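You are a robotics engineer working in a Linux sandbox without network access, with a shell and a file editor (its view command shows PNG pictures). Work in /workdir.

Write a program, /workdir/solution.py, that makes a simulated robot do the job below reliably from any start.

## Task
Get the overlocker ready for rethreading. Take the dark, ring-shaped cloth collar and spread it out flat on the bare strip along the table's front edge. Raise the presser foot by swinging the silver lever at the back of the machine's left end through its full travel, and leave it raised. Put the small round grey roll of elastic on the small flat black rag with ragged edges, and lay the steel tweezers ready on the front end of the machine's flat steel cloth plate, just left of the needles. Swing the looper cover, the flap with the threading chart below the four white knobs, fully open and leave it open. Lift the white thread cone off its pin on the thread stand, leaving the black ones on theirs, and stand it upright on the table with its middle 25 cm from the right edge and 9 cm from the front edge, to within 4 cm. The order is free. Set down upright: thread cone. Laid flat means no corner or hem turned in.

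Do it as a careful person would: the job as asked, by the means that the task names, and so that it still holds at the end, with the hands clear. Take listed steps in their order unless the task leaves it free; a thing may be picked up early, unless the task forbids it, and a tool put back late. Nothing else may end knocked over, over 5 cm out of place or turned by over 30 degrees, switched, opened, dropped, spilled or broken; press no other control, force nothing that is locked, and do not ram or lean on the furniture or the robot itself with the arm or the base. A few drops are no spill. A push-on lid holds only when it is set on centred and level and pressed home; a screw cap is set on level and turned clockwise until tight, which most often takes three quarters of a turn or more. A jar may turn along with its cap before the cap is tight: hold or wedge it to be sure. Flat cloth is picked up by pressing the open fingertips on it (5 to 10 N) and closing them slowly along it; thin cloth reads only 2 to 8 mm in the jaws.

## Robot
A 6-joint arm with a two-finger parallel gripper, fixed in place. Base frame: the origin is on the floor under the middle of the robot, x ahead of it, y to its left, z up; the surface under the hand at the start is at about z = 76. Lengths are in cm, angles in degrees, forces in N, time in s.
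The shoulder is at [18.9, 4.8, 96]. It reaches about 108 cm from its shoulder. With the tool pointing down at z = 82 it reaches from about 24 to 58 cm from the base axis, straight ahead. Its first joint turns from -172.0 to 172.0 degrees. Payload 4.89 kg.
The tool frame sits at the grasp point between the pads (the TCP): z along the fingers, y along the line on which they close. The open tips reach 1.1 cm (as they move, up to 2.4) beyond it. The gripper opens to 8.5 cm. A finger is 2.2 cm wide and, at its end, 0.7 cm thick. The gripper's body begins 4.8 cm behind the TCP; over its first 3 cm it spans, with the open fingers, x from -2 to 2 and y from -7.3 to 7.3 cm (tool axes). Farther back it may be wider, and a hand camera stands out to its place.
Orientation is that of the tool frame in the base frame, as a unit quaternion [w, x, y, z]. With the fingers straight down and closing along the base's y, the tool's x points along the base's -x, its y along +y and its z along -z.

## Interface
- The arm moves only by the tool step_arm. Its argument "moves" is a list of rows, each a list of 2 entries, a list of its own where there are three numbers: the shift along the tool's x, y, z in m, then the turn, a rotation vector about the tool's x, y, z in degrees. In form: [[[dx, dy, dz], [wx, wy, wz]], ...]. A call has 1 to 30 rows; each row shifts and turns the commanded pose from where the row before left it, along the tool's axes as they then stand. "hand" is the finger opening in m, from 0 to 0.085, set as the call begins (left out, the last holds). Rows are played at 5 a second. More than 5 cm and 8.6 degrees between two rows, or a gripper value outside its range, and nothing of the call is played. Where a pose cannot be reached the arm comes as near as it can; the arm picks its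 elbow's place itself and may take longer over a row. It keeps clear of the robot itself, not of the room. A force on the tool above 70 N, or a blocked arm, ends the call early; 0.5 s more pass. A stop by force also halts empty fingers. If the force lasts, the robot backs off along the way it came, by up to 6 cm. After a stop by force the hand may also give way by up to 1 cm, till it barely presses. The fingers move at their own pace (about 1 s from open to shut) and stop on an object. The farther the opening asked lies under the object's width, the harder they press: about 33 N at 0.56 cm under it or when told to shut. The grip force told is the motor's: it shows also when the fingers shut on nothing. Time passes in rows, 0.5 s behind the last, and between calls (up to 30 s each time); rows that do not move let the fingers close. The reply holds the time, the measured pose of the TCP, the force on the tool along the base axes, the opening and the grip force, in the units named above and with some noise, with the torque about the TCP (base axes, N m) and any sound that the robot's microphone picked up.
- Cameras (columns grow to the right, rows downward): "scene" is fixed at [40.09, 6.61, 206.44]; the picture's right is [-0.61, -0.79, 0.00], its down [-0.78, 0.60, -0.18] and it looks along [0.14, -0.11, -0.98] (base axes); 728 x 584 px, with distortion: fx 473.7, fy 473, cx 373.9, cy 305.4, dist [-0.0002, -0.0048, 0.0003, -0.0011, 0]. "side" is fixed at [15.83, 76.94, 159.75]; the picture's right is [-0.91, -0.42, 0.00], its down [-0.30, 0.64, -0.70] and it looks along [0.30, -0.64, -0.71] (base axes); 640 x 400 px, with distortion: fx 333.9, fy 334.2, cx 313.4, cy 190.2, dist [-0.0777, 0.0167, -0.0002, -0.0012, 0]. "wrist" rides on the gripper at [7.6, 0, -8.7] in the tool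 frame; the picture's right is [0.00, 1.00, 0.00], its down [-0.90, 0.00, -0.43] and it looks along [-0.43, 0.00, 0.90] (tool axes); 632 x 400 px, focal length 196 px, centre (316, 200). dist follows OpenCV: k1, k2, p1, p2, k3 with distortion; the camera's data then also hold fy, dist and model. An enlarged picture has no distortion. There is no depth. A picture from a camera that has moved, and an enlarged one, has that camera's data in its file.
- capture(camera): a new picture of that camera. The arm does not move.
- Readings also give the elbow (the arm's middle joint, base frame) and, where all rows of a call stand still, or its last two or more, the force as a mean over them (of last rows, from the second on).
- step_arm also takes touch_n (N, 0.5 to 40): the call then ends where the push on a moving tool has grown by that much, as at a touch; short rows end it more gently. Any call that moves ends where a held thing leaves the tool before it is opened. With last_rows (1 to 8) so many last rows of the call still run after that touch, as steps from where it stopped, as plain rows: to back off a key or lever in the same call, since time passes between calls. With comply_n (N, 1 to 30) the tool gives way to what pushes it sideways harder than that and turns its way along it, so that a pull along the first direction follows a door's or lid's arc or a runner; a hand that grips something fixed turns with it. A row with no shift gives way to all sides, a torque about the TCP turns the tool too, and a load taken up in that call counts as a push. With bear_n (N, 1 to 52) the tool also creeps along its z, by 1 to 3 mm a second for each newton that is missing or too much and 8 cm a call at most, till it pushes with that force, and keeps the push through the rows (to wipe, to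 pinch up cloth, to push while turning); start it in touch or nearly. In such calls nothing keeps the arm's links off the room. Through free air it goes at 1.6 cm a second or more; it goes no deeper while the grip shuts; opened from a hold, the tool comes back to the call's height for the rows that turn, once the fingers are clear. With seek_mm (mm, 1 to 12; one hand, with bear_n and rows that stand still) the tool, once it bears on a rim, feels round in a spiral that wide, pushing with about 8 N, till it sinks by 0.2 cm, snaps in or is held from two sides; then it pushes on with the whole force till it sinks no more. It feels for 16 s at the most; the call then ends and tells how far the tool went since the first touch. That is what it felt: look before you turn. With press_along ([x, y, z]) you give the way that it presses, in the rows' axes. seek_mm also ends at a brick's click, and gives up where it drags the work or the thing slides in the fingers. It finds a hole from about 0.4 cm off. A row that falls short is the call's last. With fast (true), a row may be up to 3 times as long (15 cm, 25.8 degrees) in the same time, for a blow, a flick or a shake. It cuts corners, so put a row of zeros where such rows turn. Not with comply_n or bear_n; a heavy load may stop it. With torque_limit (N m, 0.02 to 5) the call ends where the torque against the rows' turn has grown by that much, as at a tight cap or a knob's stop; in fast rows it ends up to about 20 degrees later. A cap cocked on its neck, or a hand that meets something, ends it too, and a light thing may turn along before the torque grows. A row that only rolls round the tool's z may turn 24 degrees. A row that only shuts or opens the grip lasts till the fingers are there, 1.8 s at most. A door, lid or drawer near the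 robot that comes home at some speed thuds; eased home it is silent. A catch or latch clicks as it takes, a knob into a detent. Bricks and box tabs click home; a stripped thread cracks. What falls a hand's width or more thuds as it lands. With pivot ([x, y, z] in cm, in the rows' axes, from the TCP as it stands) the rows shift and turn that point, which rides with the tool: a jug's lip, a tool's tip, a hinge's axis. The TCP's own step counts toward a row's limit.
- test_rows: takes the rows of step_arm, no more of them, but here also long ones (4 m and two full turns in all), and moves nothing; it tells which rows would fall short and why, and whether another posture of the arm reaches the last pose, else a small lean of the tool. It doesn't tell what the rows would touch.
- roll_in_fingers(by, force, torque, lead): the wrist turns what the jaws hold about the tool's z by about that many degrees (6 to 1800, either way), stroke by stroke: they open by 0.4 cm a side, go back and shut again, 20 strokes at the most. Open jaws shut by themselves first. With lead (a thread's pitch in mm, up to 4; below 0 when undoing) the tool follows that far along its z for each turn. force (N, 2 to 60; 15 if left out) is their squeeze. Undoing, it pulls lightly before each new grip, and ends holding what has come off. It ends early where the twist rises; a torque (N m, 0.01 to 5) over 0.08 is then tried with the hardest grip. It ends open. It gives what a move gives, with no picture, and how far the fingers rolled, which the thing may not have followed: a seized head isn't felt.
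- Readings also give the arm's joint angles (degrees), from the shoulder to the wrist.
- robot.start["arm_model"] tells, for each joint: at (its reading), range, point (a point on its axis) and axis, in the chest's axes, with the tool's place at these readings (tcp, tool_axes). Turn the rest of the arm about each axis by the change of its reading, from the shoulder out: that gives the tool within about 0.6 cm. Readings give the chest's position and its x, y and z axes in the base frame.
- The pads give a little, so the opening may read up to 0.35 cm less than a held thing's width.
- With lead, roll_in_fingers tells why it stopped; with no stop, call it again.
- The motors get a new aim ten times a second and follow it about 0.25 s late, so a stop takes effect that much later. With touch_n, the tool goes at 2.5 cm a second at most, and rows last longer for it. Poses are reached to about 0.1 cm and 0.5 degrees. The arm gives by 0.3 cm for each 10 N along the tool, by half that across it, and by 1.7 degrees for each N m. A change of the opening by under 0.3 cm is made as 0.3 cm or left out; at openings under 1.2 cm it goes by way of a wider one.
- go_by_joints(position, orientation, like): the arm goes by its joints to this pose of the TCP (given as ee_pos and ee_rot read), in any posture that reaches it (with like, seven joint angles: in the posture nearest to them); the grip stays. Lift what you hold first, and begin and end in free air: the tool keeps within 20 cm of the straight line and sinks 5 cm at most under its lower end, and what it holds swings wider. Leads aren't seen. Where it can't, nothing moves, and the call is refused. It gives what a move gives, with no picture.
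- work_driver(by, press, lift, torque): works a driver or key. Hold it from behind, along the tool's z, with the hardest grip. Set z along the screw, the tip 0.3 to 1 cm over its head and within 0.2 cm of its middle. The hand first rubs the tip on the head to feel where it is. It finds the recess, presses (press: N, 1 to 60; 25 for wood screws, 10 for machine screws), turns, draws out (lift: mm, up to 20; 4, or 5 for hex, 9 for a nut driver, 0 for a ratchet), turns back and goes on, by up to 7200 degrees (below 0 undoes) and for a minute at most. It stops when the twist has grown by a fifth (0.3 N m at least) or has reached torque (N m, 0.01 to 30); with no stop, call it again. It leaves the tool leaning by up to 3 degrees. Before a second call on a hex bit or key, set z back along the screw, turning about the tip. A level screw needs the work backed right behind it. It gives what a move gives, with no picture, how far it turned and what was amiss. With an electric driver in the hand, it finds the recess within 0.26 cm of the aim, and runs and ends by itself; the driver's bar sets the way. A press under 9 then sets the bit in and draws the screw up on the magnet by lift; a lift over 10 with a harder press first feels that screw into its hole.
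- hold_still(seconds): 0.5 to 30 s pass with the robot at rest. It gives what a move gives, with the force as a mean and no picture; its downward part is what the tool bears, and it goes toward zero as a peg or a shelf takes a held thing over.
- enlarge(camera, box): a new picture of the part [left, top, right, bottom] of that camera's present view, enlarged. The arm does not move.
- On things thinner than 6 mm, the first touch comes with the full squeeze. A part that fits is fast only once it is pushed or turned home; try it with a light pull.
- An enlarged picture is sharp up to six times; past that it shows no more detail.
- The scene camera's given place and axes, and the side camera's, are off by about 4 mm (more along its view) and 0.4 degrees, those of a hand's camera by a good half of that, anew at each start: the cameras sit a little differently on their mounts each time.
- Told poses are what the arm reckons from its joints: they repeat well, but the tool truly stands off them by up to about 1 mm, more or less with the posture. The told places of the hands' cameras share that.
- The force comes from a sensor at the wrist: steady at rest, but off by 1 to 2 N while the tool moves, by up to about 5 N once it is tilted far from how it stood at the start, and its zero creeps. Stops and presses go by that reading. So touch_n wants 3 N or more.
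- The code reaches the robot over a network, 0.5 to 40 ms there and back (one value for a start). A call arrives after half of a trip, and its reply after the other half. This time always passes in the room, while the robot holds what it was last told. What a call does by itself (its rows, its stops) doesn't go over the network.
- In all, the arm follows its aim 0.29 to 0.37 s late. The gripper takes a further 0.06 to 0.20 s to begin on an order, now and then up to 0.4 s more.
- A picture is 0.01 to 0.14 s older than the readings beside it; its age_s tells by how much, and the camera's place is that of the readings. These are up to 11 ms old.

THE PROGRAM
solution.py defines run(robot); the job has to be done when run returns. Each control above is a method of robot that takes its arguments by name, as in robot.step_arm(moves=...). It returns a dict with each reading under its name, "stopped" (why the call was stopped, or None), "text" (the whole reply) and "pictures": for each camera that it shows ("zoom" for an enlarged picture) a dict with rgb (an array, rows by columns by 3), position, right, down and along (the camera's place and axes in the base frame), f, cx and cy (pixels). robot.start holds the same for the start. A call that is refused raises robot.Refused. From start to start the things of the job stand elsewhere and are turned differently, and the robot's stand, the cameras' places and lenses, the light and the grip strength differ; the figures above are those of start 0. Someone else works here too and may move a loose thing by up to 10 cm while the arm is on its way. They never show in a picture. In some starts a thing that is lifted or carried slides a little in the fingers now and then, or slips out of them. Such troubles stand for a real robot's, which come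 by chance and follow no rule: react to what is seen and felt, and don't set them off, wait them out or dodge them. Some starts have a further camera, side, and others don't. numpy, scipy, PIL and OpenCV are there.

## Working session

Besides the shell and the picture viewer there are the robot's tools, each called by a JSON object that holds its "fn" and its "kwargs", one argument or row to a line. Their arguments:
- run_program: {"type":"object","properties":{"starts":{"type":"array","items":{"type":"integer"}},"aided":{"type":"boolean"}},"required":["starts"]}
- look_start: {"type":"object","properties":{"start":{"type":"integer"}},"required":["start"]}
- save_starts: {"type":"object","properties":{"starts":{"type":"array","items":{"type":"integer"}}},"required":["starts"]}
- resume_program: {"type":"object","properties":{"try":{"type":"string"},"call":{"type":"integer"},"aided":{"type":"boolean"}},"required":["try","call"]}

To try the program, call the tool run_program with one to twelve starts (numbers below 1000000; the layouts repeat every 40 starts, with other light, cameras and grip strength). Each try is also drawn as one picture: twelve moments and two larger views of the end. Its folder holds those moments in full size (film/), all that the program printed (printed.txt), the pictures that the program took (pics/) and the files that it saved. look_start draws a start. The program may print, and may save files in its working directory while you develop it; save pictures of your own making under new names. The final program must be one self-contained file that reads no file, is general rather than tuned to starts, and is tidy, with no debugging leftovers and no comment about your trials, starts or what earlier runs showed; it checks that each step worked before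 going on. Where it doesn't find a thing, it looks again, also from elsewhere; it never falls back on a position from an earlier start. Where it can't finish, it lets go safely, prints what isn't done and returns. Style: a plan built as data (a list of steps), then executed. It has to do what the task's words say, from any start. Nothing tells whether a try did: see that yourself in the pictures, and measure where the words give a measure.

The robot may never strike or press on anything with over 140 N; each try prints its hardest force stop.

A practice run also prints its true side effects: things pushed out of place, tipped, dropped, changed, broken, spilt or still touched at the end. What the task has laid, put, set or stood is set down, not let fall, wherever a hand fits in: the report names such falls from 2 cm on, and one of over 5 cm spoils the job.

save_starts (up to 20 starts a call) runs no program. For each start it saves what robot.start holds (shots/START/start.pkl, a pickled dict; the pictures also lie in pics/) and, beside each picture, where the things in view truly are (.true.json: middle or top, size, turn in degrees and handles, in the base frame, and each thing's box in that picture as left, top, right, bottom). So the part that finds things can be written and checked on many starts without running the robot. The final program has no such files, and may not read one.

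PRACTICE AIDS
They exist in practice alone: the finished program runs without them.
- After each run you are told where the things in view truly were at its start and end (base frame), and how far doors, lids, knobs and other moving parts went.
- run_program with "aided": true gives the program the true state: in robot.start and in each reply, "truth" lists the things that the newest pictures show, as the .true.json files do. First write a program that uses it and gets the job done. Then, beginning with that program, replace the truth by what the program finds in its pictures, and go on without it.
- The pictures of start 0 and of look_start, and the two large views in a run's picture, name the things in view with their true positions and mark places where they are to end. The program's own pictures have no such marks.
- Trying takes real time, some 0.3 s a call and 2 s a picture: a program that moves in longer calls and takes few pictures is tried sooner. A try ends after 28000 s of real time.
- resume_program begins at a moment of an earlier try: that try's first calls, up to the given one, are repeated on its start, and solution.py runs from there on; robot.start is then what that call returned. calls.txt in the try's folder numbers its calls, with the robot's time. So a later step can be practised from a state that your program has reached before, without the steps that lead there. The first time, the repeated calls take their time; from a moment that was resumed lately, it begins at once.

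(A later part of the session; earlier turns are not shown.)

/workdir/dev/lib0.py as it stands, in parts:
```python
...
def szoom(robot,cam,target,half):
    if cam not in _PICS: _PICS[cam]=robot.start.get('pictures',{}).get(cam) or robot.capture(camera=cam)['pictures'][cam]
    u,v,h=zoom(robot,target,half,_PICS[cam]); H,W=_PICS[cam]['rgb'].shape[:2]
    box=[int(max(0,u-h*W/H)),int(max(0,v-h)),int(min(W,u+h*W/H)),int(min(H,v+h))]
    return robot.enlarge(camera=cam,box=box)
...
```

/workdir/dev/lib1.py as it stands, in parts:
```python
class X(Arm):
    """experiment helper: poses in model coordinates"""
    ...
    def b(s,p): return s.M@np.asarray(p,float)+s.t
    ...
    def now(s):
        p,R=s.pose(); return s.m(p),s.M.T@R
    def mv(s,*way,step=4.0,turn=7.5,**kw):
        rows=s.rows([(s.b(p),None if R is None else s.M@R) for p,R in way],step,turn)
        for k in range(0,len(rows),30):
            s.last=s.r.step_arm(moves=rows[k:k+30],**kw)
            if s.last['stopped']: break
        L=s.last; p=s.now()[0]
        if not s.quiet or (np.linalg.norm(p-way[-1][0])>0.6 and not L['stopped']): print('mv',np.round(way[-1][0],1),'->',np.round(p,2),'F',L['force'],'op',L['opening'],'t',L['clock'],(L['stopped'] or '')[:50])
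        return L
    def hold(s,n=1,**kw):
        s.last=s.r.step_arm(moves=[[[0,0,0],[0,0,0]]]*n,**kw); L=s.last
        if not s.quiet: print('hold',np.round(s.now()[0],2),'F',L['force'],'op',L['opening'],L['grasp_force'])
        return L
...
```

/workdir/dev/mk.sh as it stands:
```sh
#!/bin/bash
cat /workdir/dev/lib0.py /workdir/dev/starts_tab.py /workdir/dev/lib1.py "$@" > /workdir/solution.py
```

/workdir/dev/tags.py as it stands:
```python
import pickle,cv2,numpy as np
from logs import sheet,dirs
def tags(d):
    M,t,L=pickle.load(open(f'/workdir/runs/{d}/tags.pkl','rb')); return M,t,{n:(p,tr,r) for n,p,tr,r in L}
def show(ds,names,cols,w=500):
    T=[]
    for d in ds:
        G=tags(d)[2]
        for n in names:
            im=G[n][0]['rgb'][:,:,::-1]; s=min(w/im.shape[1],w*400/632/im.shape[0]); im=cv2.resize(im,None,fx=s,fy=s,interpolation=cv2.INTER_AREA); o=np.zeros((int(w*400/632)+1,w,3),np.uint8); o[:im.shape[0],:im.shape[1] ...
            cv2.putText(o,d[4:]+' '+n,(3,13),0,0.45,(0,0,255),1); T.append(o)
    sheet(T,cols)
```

View /workdir/dev/m.png

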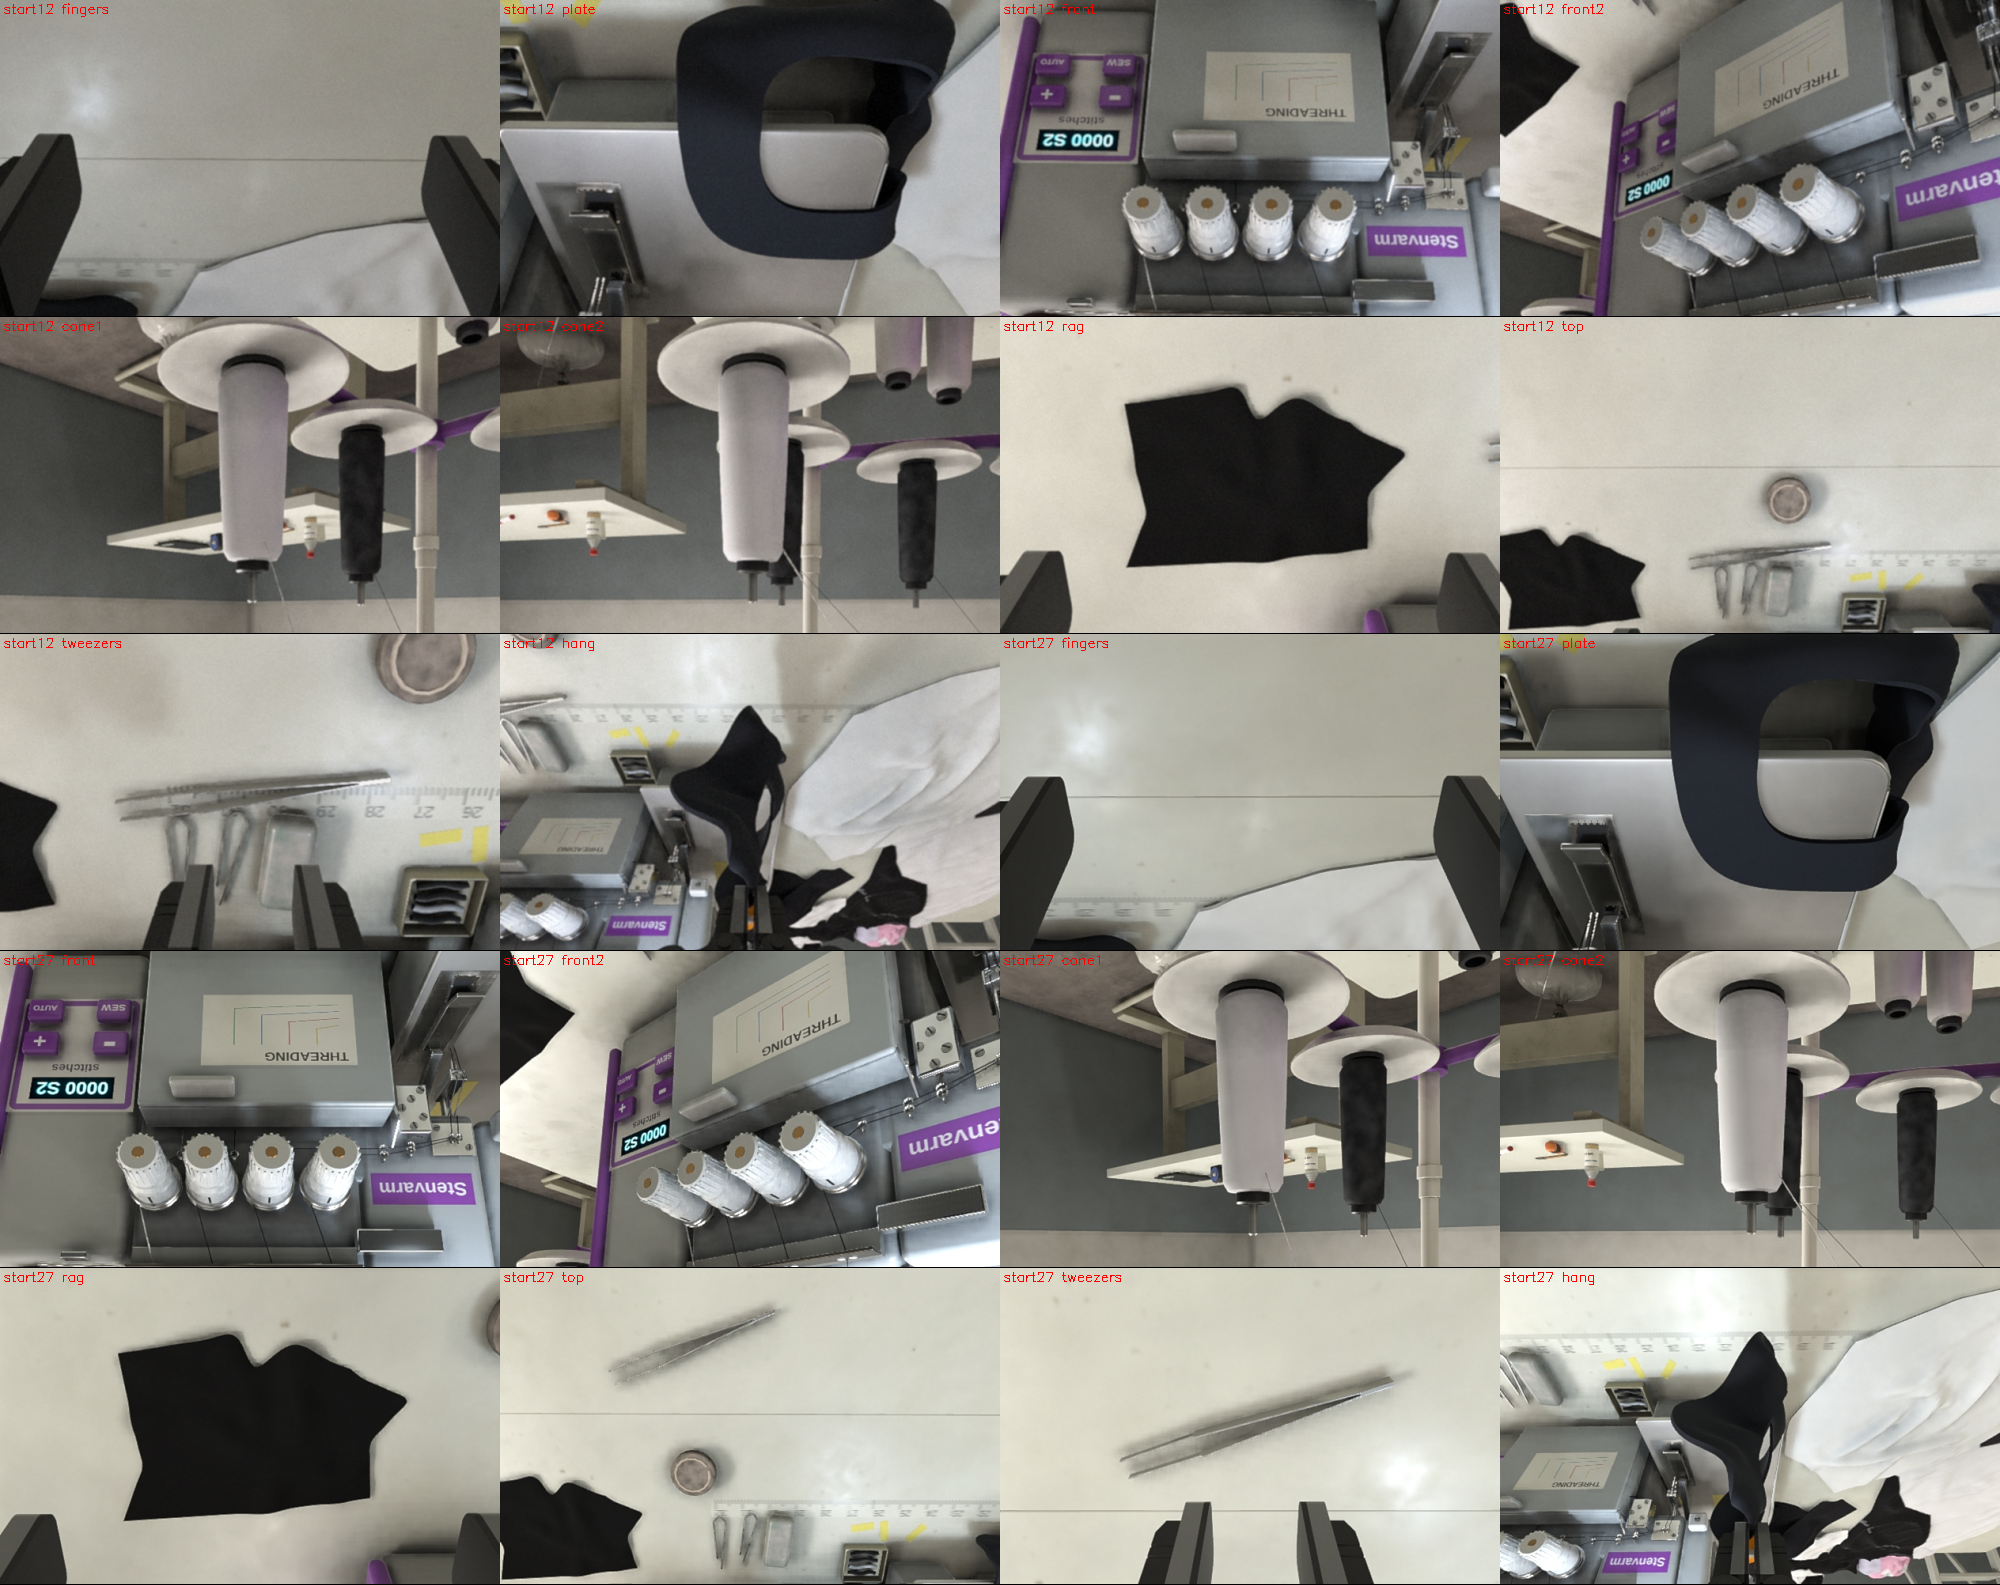

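```bash
cd /workdir; ls runs/021_start9/film; tail -32 runs/021_start9/calls.txt | head -14 | cut -c1-260; cd dev; python -c "
from tags import *
show(['021_start9','021_start28','021_start35'],['cone3','cone4','cone5','cone6','front3','plate2','held','rag2'],4)"
```

```text
00_0s.png
01_11s.png
02_29s.png
03_41s.png
04_54s.png
05_75s.png
06_87s.png
07_104s.png
08_121s.png
09_140s.png
10_165s.png
11_177s.png
72 127.0 s step_arm
73 131.2 s step_arm
74 133.7 s step_arm
75 140.5 s step_arm
76 142.7 s step_arm
77 143.8 s step_arm
78 143.8 s enlarge
79 149.0 s step_arm
80 150.1 s step_arm
81 151.2 s step_arm
82 152.3 s step_arm
83 153.4 s step_arm
84 154.5 s step_arm
85 155.8 s step_arm
```

View /workdir/dev/m.png

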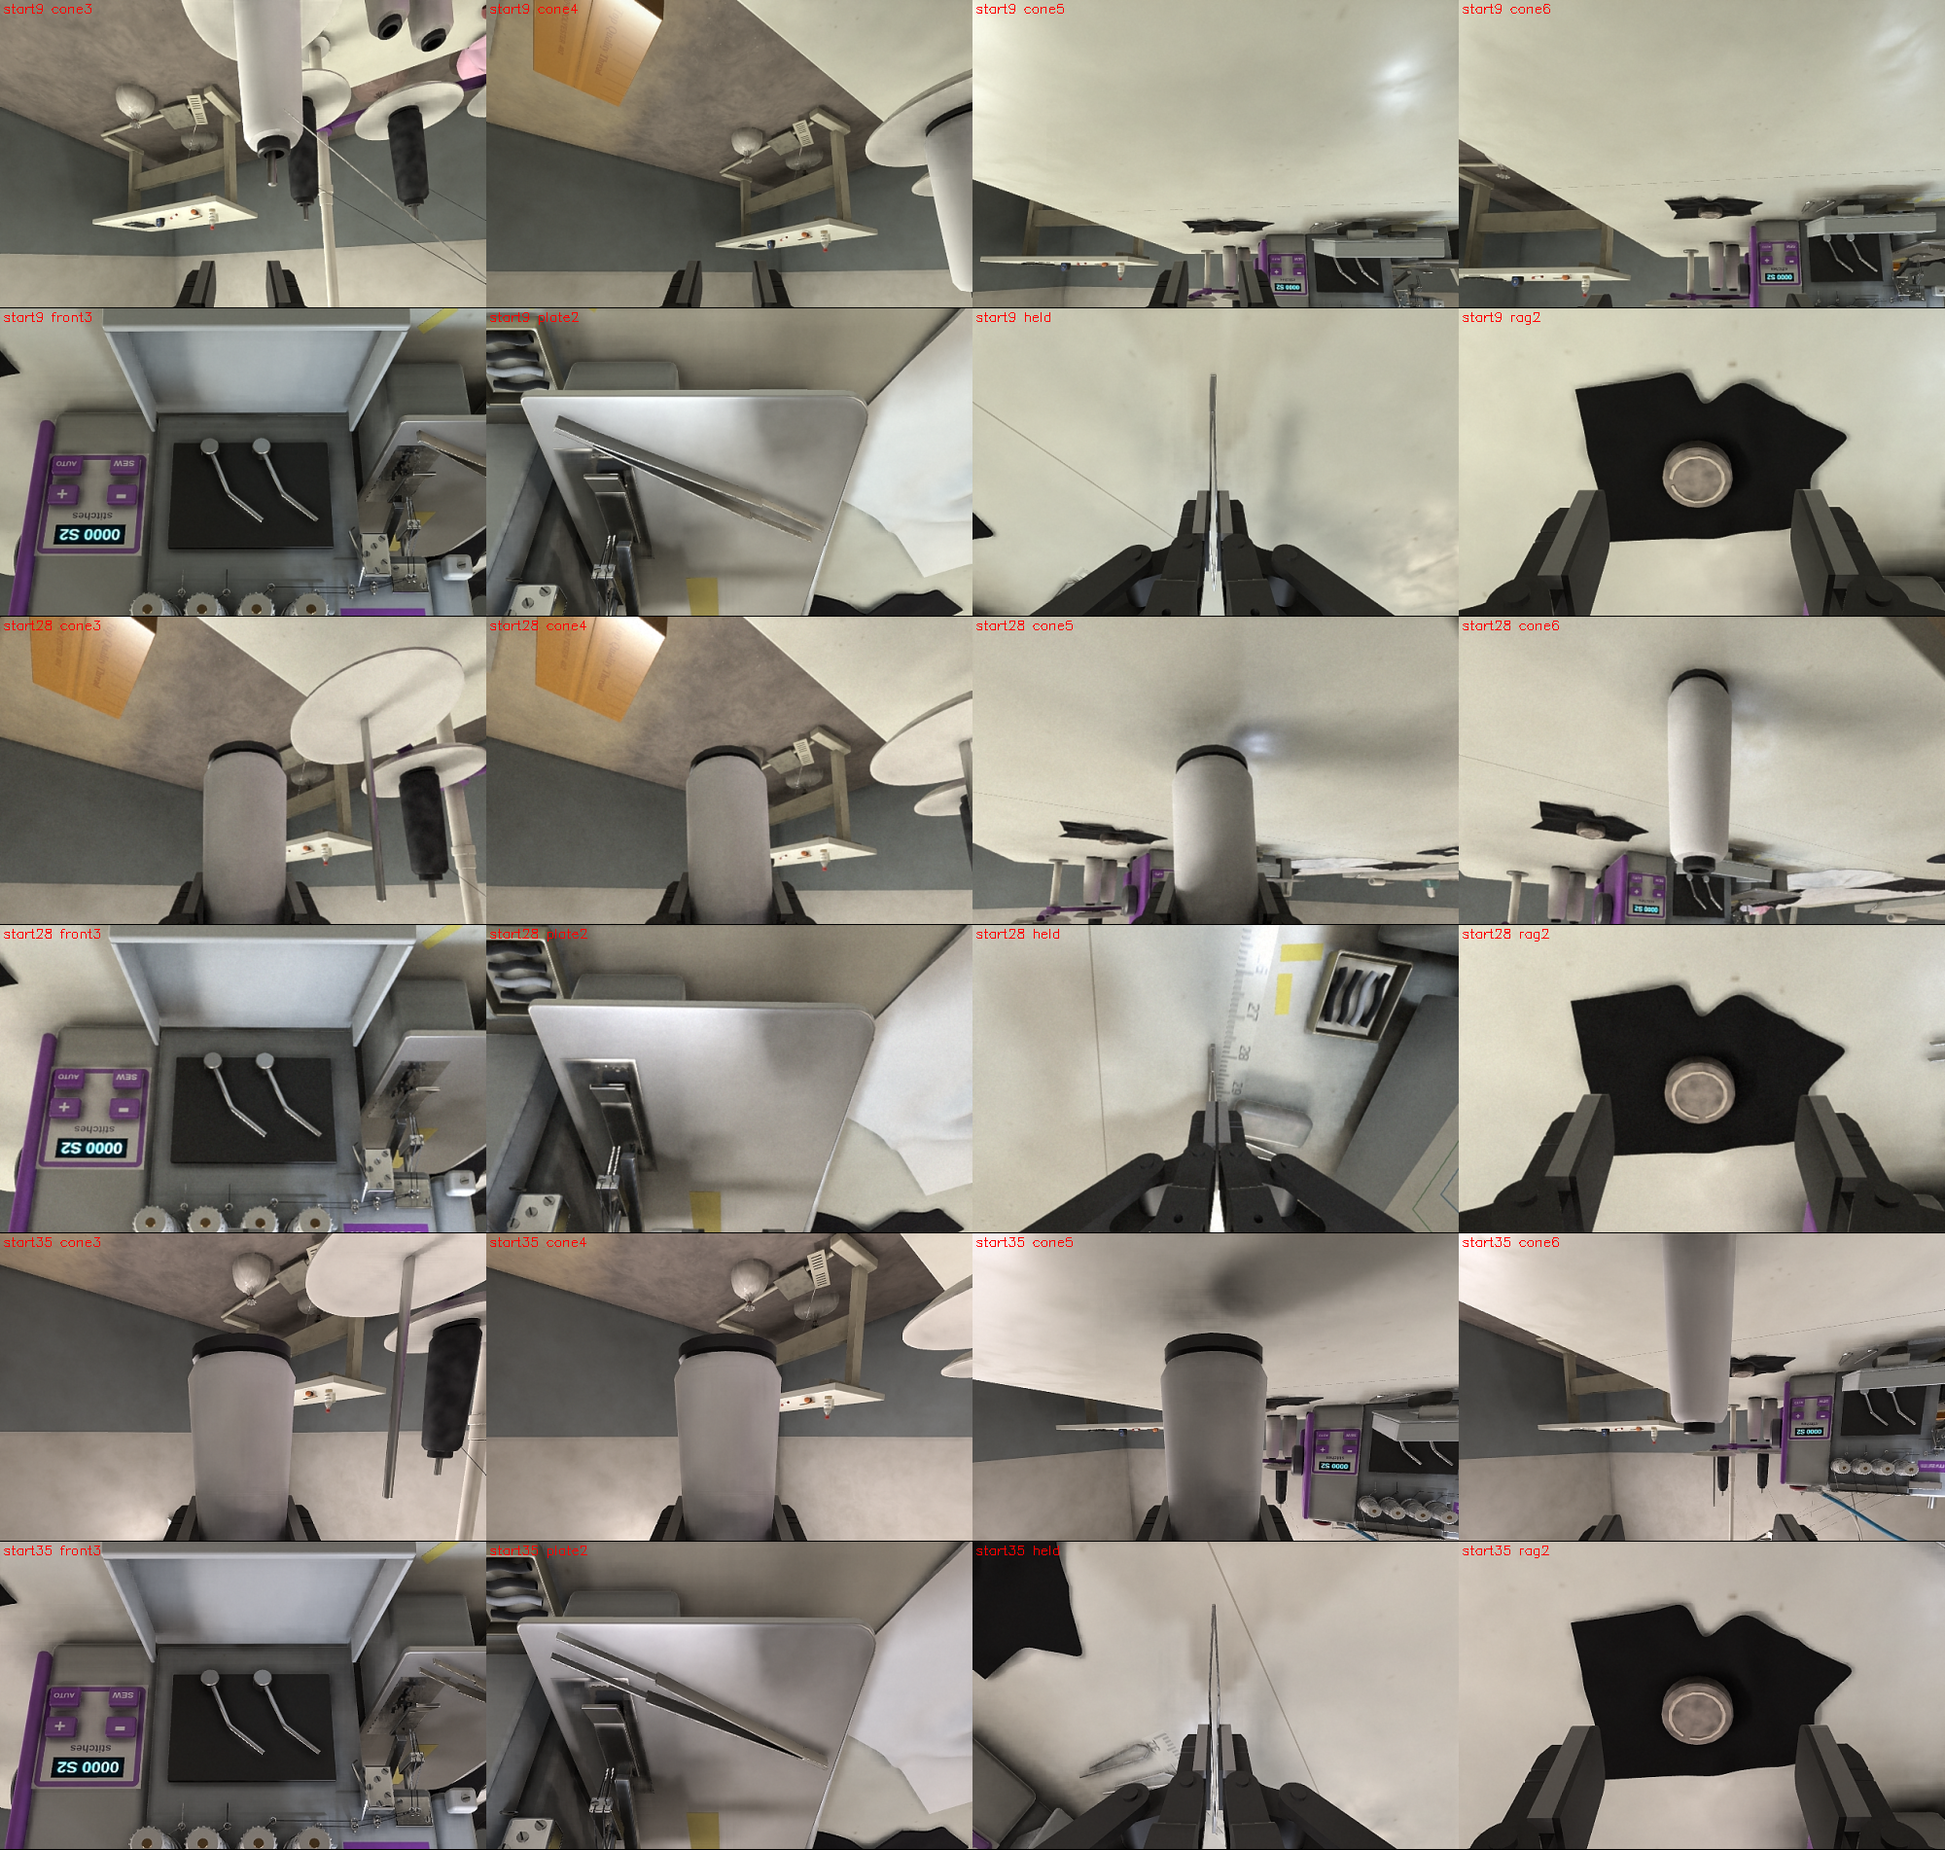

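```bash
cd /workdir; ls shots/9/pics | head -20; sed -n 70,76p runs/021_start9/calls.txt; cat > dev/e16.py <<'EOF'
def run(robot):
    A=X(robot,9); A.quiet=True; G,R=A.now(); A.hold(2); print(np.round(G,1),A.last['opening'],A.last['force'])
    for dz in (6,9,11,12,13,14,15,16,17):
        A.mv((G+[0,0,dz],R),step=1.5); L=A.hold(2); print(dz,L['force'],L['moment'])
        if dz in (9,13,15,17):
            szoom(robot,'scene',A.b([74,-53,112]),9)
            try: szoom(robot,'side',A.b([74,-53,112]),10)
            except Exception: pass
            robot.capture(camera='wrist')
EOF
dev/mk.sh dev/e16.py
```

```text
000_scene.json
000_scene.png
000_scene.true.json
000_side.json
000_side.png
000_side.true.json
000_wrist.json
000_wrist.png
000_wrist.true.json
70 124.2 s step_arm
71 124.2 s enlarge
72 127.0 s step_arm
73 131.2 s step_arm
74 133.7 s step_arm
75 140.5 s step_arm
76 142.7 s step_arm
```

{"fn": "resume_program", "kwargs": {
  "try": "021_start9",
  "call": 74
}}

```text
start 9: the program ran to its end; ended at 155 s after 33 calls; force stops 0; side effects: cone is still touched; thread is still touched; picture: runs/022_start9/film.png
truly, at the start (base frame, cm): collar middle [63.3, -11.9, 80.2], its own corners [[61.8, -9.3, 76.1], [60.1, -16.4, 77.1], [66.8, -16.6, 82.6], [68.8, -7.6, 76.3]], 67% lying open; sewing table front top [35.5, -19.0, 76.0], turned -90.0 degrees; foot lifter lever middle [83.0, -15.2, 95.0], turned to -0.0 degrees (shut 0.0, open 40.0); elastic roll middle [51.8, -43.3, 76.6], turned -76.0 degrees; rag middle [60.2, -57.3, 76.2], its own corners [[58.2, -48.6, 76.1], [55.3, -63.9, 76.2], [65.9, -64.8, 76.1], [64.4, -50.1, 76.1]], 100% lying open; tweezers middle [42.8, -39.4, 76.4], turned 43.0 degrees; cloth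 plate top [66.0, -17.0, 82.5], turned -90.0 degrees; looper cover middle [66.7, -33.4, 84.5], turned to -0.0 degrees (shut 0.0, open 80.0); part-used thread cone middle [78.2, -67.4, 98.4], turned -30.0 degrees; lamp head middle [65.2, -22.2, 108.6], turned to 0.0 degrees (shut -50.0, open 50.0); right needle tension knob middle [65.8, -33.1, 93.7], turned to 0.0 degrees (shut -120.0, open 120.0); left needle tension knob middle [65.8, -29.9, 93.7], turned to 0.0 degrees (shut -120.0, open 120.0); lamp neck middle [74.7, -33.2, 105.2], turned to 0.0 degrees (shut -25.0, open 70.0); upper looper tension knob middle [65.8, -36.3, 93.7], turned to 0.0 degrees (shut -120.0, open 120.0); machine thread middle [70.7, -48.5, 106.5]; lower looper tension knob middle [65.8, -39.5, 93.7], turned to 0.0 degrees (shut -120.0, open 120.0)
truly, at the end (base frame, cm): collar middle [37.4, 21.7, 76.5], its own corners [[31.8, 26.4, 76.5], [32.6, 15.4, 76.1], [43.7, 17.3, 76.1], [38.9, 32.0, 76.1]], 100% lying open; sewing table front top [35.5, -19.0, 76.0], turned -90.0 degrees; foot lifter lever middle [83.0, -16.1, 92.6], turned to 40.0 degrees (shut 0.0, open 40.0); elastic roll middle [60.3, -57.2, 76.7], turned -76.0 degrees; rag middle [60.2, -57.3, 76.1], its own corners [[58.2, -48.6, 76.1], [55.3, -63.9, 76.2], [65.9, -64.8, 76.1], [64.4, -50.1, 76.1]], 100% lying open; tweezers middle [65.7, -16.9, 82.9], turned 60.0 degrees; cloth plate top [66.0, -17.0, 82.5], turned -90.0 degrees; looper cover middle [59.8, -33.4, 79.2], turned to 80.0 degrees (shut 0.0, open 80.0); part-used thread cone middle [78.1, -67.0, 110.1], turned -46.0 degrees; cone thread middle [76.2, -62.1, 118.4]; cone thread middle [85.7, -61.1, 108.9]; part-used thread cone middle [92.2, -68.4, 98.4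], turned -50.0 degrees; cone thread middle [93.8, -50.9, 109.8]; machine thread middle [74.2, -45.7, 106.5]; needle magnet middle [70.4, -46.5, 98.8], turned -70.0 degrees; machine thread middle [78.0, -39.7, 107.5]
truly, parts that move: foot lifter lever turns from 0 (shut) to 40 (open) degrees: -0 at the start, -0 to 40 on the way, 40 at the end; looper cover turns from 0 (shut) to 80 (open) degrees: -0 at the start, -0 to 80 on the way, 80 at the end; lamp head turns from -50 (shut) to 50 (open) degrees: 0 at the start, 0 to 0 on the way, 0 at the end; right needle tension knob turns from -120 (shut) to 120 (open) degrees: 0 at the start, 0 to 0 on the way, 0 at the end; left needle tension knob turns from -120 (shut) to 120 (open) degrees: 0 at the start, 0 to 0 on the way, 0 at the end; lamp neck turns from -25 (shut) to 70 (open) degrees: 0 at the start, 0 to 0 on the way, 0 at the end; upper looper tension knob turns from -120 (shut) to 120 (open) degrees: 0 at the start, 0 to 0 on the way, 0 at the end; lower looper tension knob turns from -120 (shut) to 120 (open) degrees: 0 at the start, 0 to 0 on the way, 0 at the end
[ 78.  -57.3 100.2] 3.96 [0.2, -0.7, 1.8]
6 [0.4, 0.2, 0.3] [0.04, 0.09, 0.02]
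9 [0.1, -1.2, -0.2] [0.13, 0.01, 0.16]
11 [1.2, 0.0, 0.5] [0.06, 0.18, -0.04]
12 [0.5, -0.7, -0.5] [0.04, 0.09, 0.13]
13 [-0.6, 1.9, -5.0] [-0.47, -0.15, 0.05]
14 [-1.3, 4.0, -12.5] [-1.16, -0.48, 0.04]
15 [-3.5, 6.3, -23.5] [-2.11, -0.97, 0.15]
16 [-2.8, 8.0, -25.3] [-2.11, -0.92, 0.09]
17 [-3.2, 9.6, -30.1] [-2.53, -1.14, -0.01]
```

```bash
cd /workdir; ls; ls dev runs | head -120; cat dev/lib0.py dev/lib1.py
```

```text
dev
pics
runs
shots
solution.py
start0
dev:
cl.py
cl2.py
cl3.py
common.py
e1.py
e10.py
e11.py
e12.py
e13.py
e14.py
e15.py
e16.py
e2.py
e3.py
e4.py
e5.py
e6.py
e7.py
e8.py
e9.py
k1.py
k2.py
kin.py
lib0.py
lib1.py
logs.py
m.png
m2.png
mk.sh
mont.py
showfirst.py
showlog.py
src
starts_tab.py
t_table.py
tags.py
tri1.py

runs:
003_start0
004_start0
005_start0
006_start10
006_start13
006_start16
006_start8
007_start13
008_start13
009_start13
009_start16
010_start10
011_start0
012_start0
013_start0
014_start0
015_start9
016_start10
016_start13
016_start16
016_start8
017_start8
018_start10
018_start13
018_start16
018_start18
018_start23
018_start25
018_start26
018_start27
018_start28
018_start29
018_start33
018_start8
019_start10
019_start13
019_start26
019_start27
019_start28
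019_start8
020_start10
020_start13
020_start27
020_start28
020_start29
020_start8
021_start12
021_start27
021_start28
021_start3
021_start35
021_start9
022_start9
import numpy as np, cv2, pickle, time
from scipy.spatial.transform import Rotation as Rot
def Rz(a):
    c,s=np.cos(a),np.sin(a); return np.array([[c,-s,0],[s,c,0],[0,0,1.]])
def q2R(q): return Rot.from_quat([q[1],q[2],q[3],q[0]]).as_matrix()
def R2q(R):
    x,y,z,w=Rot.from_matrix(R).as_quat(); return [float(w),float(x),float(y),float(z)]
def unit(v):
    v=np.asarray(v,float); return v/np.linalg.norm(v)
def frame(z,x):
    z=unit(z); x=np.asarray(x,float); x=unit(x-z*(x@z)); return np.c_[x,np.cross(z,x),z]
DOWN=frame([0,0,-1],[-1,0,0])
class Arm:
    def __init__(s,robot):
        s.r=robot; s.last=robot.start
    def pose(s): return np.array(s.last['ee_pos'],float), q2R(s.last['ee_rot'])
    def rows(s,way,step=4.0,turn=7.5):
        p,R=s.pose(); rows=[]
        for (q,Q) in way:
            q=np.asarray(q,float); Q=R if Q is None else Q
            w=Rot.from_matrix(R.T@Q).as_rotvec()
            n=max(1,int(np.ceil(max(np.linalg.norm(q-p)/step,np.degrees(np.linalg.norm(w))/turn))))
            d=(q-p)/n; dR=Rot.from_rotvec(w/n).as_matrix()
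            for k in range(n):
                rows.append([(R.T@d/100).tolist(),np.degrees(w/n).tolist()]); R=R@dR
            p=q;R=Q
        return rows
    def go(s,*way,step=4.0,turn=7.5,**kw):
        rows=s.rows(way,step,turn)
        for k in range(0,len(rows),30):
            s.last=s.r.step_arm(moves=rows[k:k+30],**kw)
            if s.last['stopped']: print('STOP',s.last['stopped']); break
        L=s.last
        print('go',np.round(way[-1][0],1),'->',L['ee_pos'],'F',L['force'],'open',L['opening'],'J',L['joint angles'],'t',L['clock'],list(L.get('pictures',{})))
        return L
    def still(s,n=1,**kw):
        s.last=s.r.step_arm(moves=[[[0,0,0],[0,0,0]]]*n,**kw); L=s.last
        print('still',L['ee_pos'],'F',L['force'],'open',L['opening'],L['grasp_force'],L['stopped']); return L
CAM=np.array([7.6,0,-8.7])
def view(cam,target,x):
    R=frame(np.array(target,float)-np.array(cam,float),x)
    return np.array(cam,float)-R@CAM,R
def zoom(robot,target,half,pic):
    c=pic; d=np.array(target,float)-c['position']; z=d@c['along']
    u=c['cx']+c['f']*(d@c['right'])/z; v=c['cy']+c['f']*(d@c['down'])/z
    h=c['f']*half/z
    return u,v,h
def wzoom(A,target,half):
    p,R=A.pose(); d=R.T@(np.array(target,float)-p)-CAM
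    z=d@[-.4327,0,.9015]; u=316+196*d[1]/z; v=200+196*(d@[-.9015,0,-.4327])/z; h=196*half/z
    box=[int(max(0,u-1.58*h)),int(max(0,v-h)),int(min(632,u+1.58*h)),int(min(400,v+h))]
    return A.r.enlarge(camera='wrist',box=box)
_PICS={}
def szoom(robot,cam,target,half):
    if cam not in _PICS: _PICS[cam]=robot.start.get('pictures',{}).get(cam) or robot.capture(camera=cam)['pictures'][cam]
    u,v,h=zoom(robot,target,half,_PICS[cam]); H,W=_PICS[cam]['rgb'].shape[:2]
    box=[int(max(0,u-h*W/H)),int(max(0,v-h)),int(min(W,u+h*W/H)),int(min(H,v+h))]
    return robot.enlarge(camera=cam,box=box)
def truth(r,*names):
    for t in r.get('truth',[]) or []:
        if t['name'] in names: print('  TRUTH',{k:v for k,v in t.items() if k!='box'})
def lean(az,tilt,xs=-1):
    a,t=np.radians(az),np.radians(tilt); h=np.array([np.cos(a),np.sin(a),0])
    return frame(h*np.sin(t)+np.array([0,0,-np.cos(t)]),xs*(h*np.cos(t)+np.array([0,0,np.sin(t)])))
UP=np.array([0,0,1.])
class X(Arm):
    """experiment helper: poses in model coordinates"""
    def __init__(s,robot,sid=None):
        Arm.__init__(s,robot)
        s.id=sid if sid is not None else min(STARTS,key=lambda i:np.linalg.norm(np.array(STARTS[i][0])-robot.start['ee_pos']))
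        a,tx,ty=STARTS[s.id][1]; s.M=Rz(a); s.t=np.array([tx,ty,0]); s.quiet=False
    def b(s,p): return s.M@np.asarray(p,float)+s.t
    def m(s,p): return (np.asarray(p,float)-s.t)@s.M
    def now(s):
        p,R=s.pose(); return s.m(p),s.M.T@R
    def mv(s,*way,step=4.0,turn=7.5,**kw):
        rows=s.rows([(s.b(p),None if R is None else s.M@R) for p,R in way],step,turn)
        for k in range(0,len(rows),30):
            s.last=s.r.step_arm(moves=rows[k:k+30],**kw)
            if s.last['stopped']: break
        L=s.last; p=s.now()[0]
        if not s.quiet or (np.linalg.norm(p-way[-1][0])>0.6 and not L['stopped']): print('mv',np.round(way[-1][0],1),'->',np.round(p,2),'F',L['force'],'op',L['opening'],'t',L['clock'],(L['stopped'] or '')[:50])
        return L
    def hold(s,n=1,**kw):
        s.last=s.r.step_arm(moves=[[[0,0,0],[0,0,0]]]*n,**kw); L=s.last
        if not s.quiet: print('hold',np.round(s.now()[0],2),'F',L['force'],'op',L['opening'],L['grasp_force'])
        return L
    def downax(s): return (s.pose()[1].T@-UP).tolist()
    def tr(s,r,tag,*names):
        for t in r.get('truth',[]) or []:
            if t['name']=='collar' and 'collar' in names: print('  ',tag,'open',t['lies_open'],'top',t['top_z'],'c',np.round(s.m(t['centre']),1),'own',np.round([s.m(c) for c in t['own_corners']],1).tolist())
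            elif t['name'] in names: print('  ',tag,t['name'],np.round(s.m(t['centre']),1),{k:t[k] for k in ('now','yaw','tilt') if k in t})
    def side(s,t,half=11,tag='',names=('collar',),cam='side'):
        s.tr(szoom(s.r,cam,s.b(t),half),tag,*names)
    def wrist(s,t,half=11,tag='',names=('collar',)):
        s.tr(wzoom(s,s.b(t),half),tag,*names)
def tipz(op): return np.interp(op,[0,2,3.5,5,7,8.5],[2.4,2.38,2.3,2.1,1.65,1.1])
```

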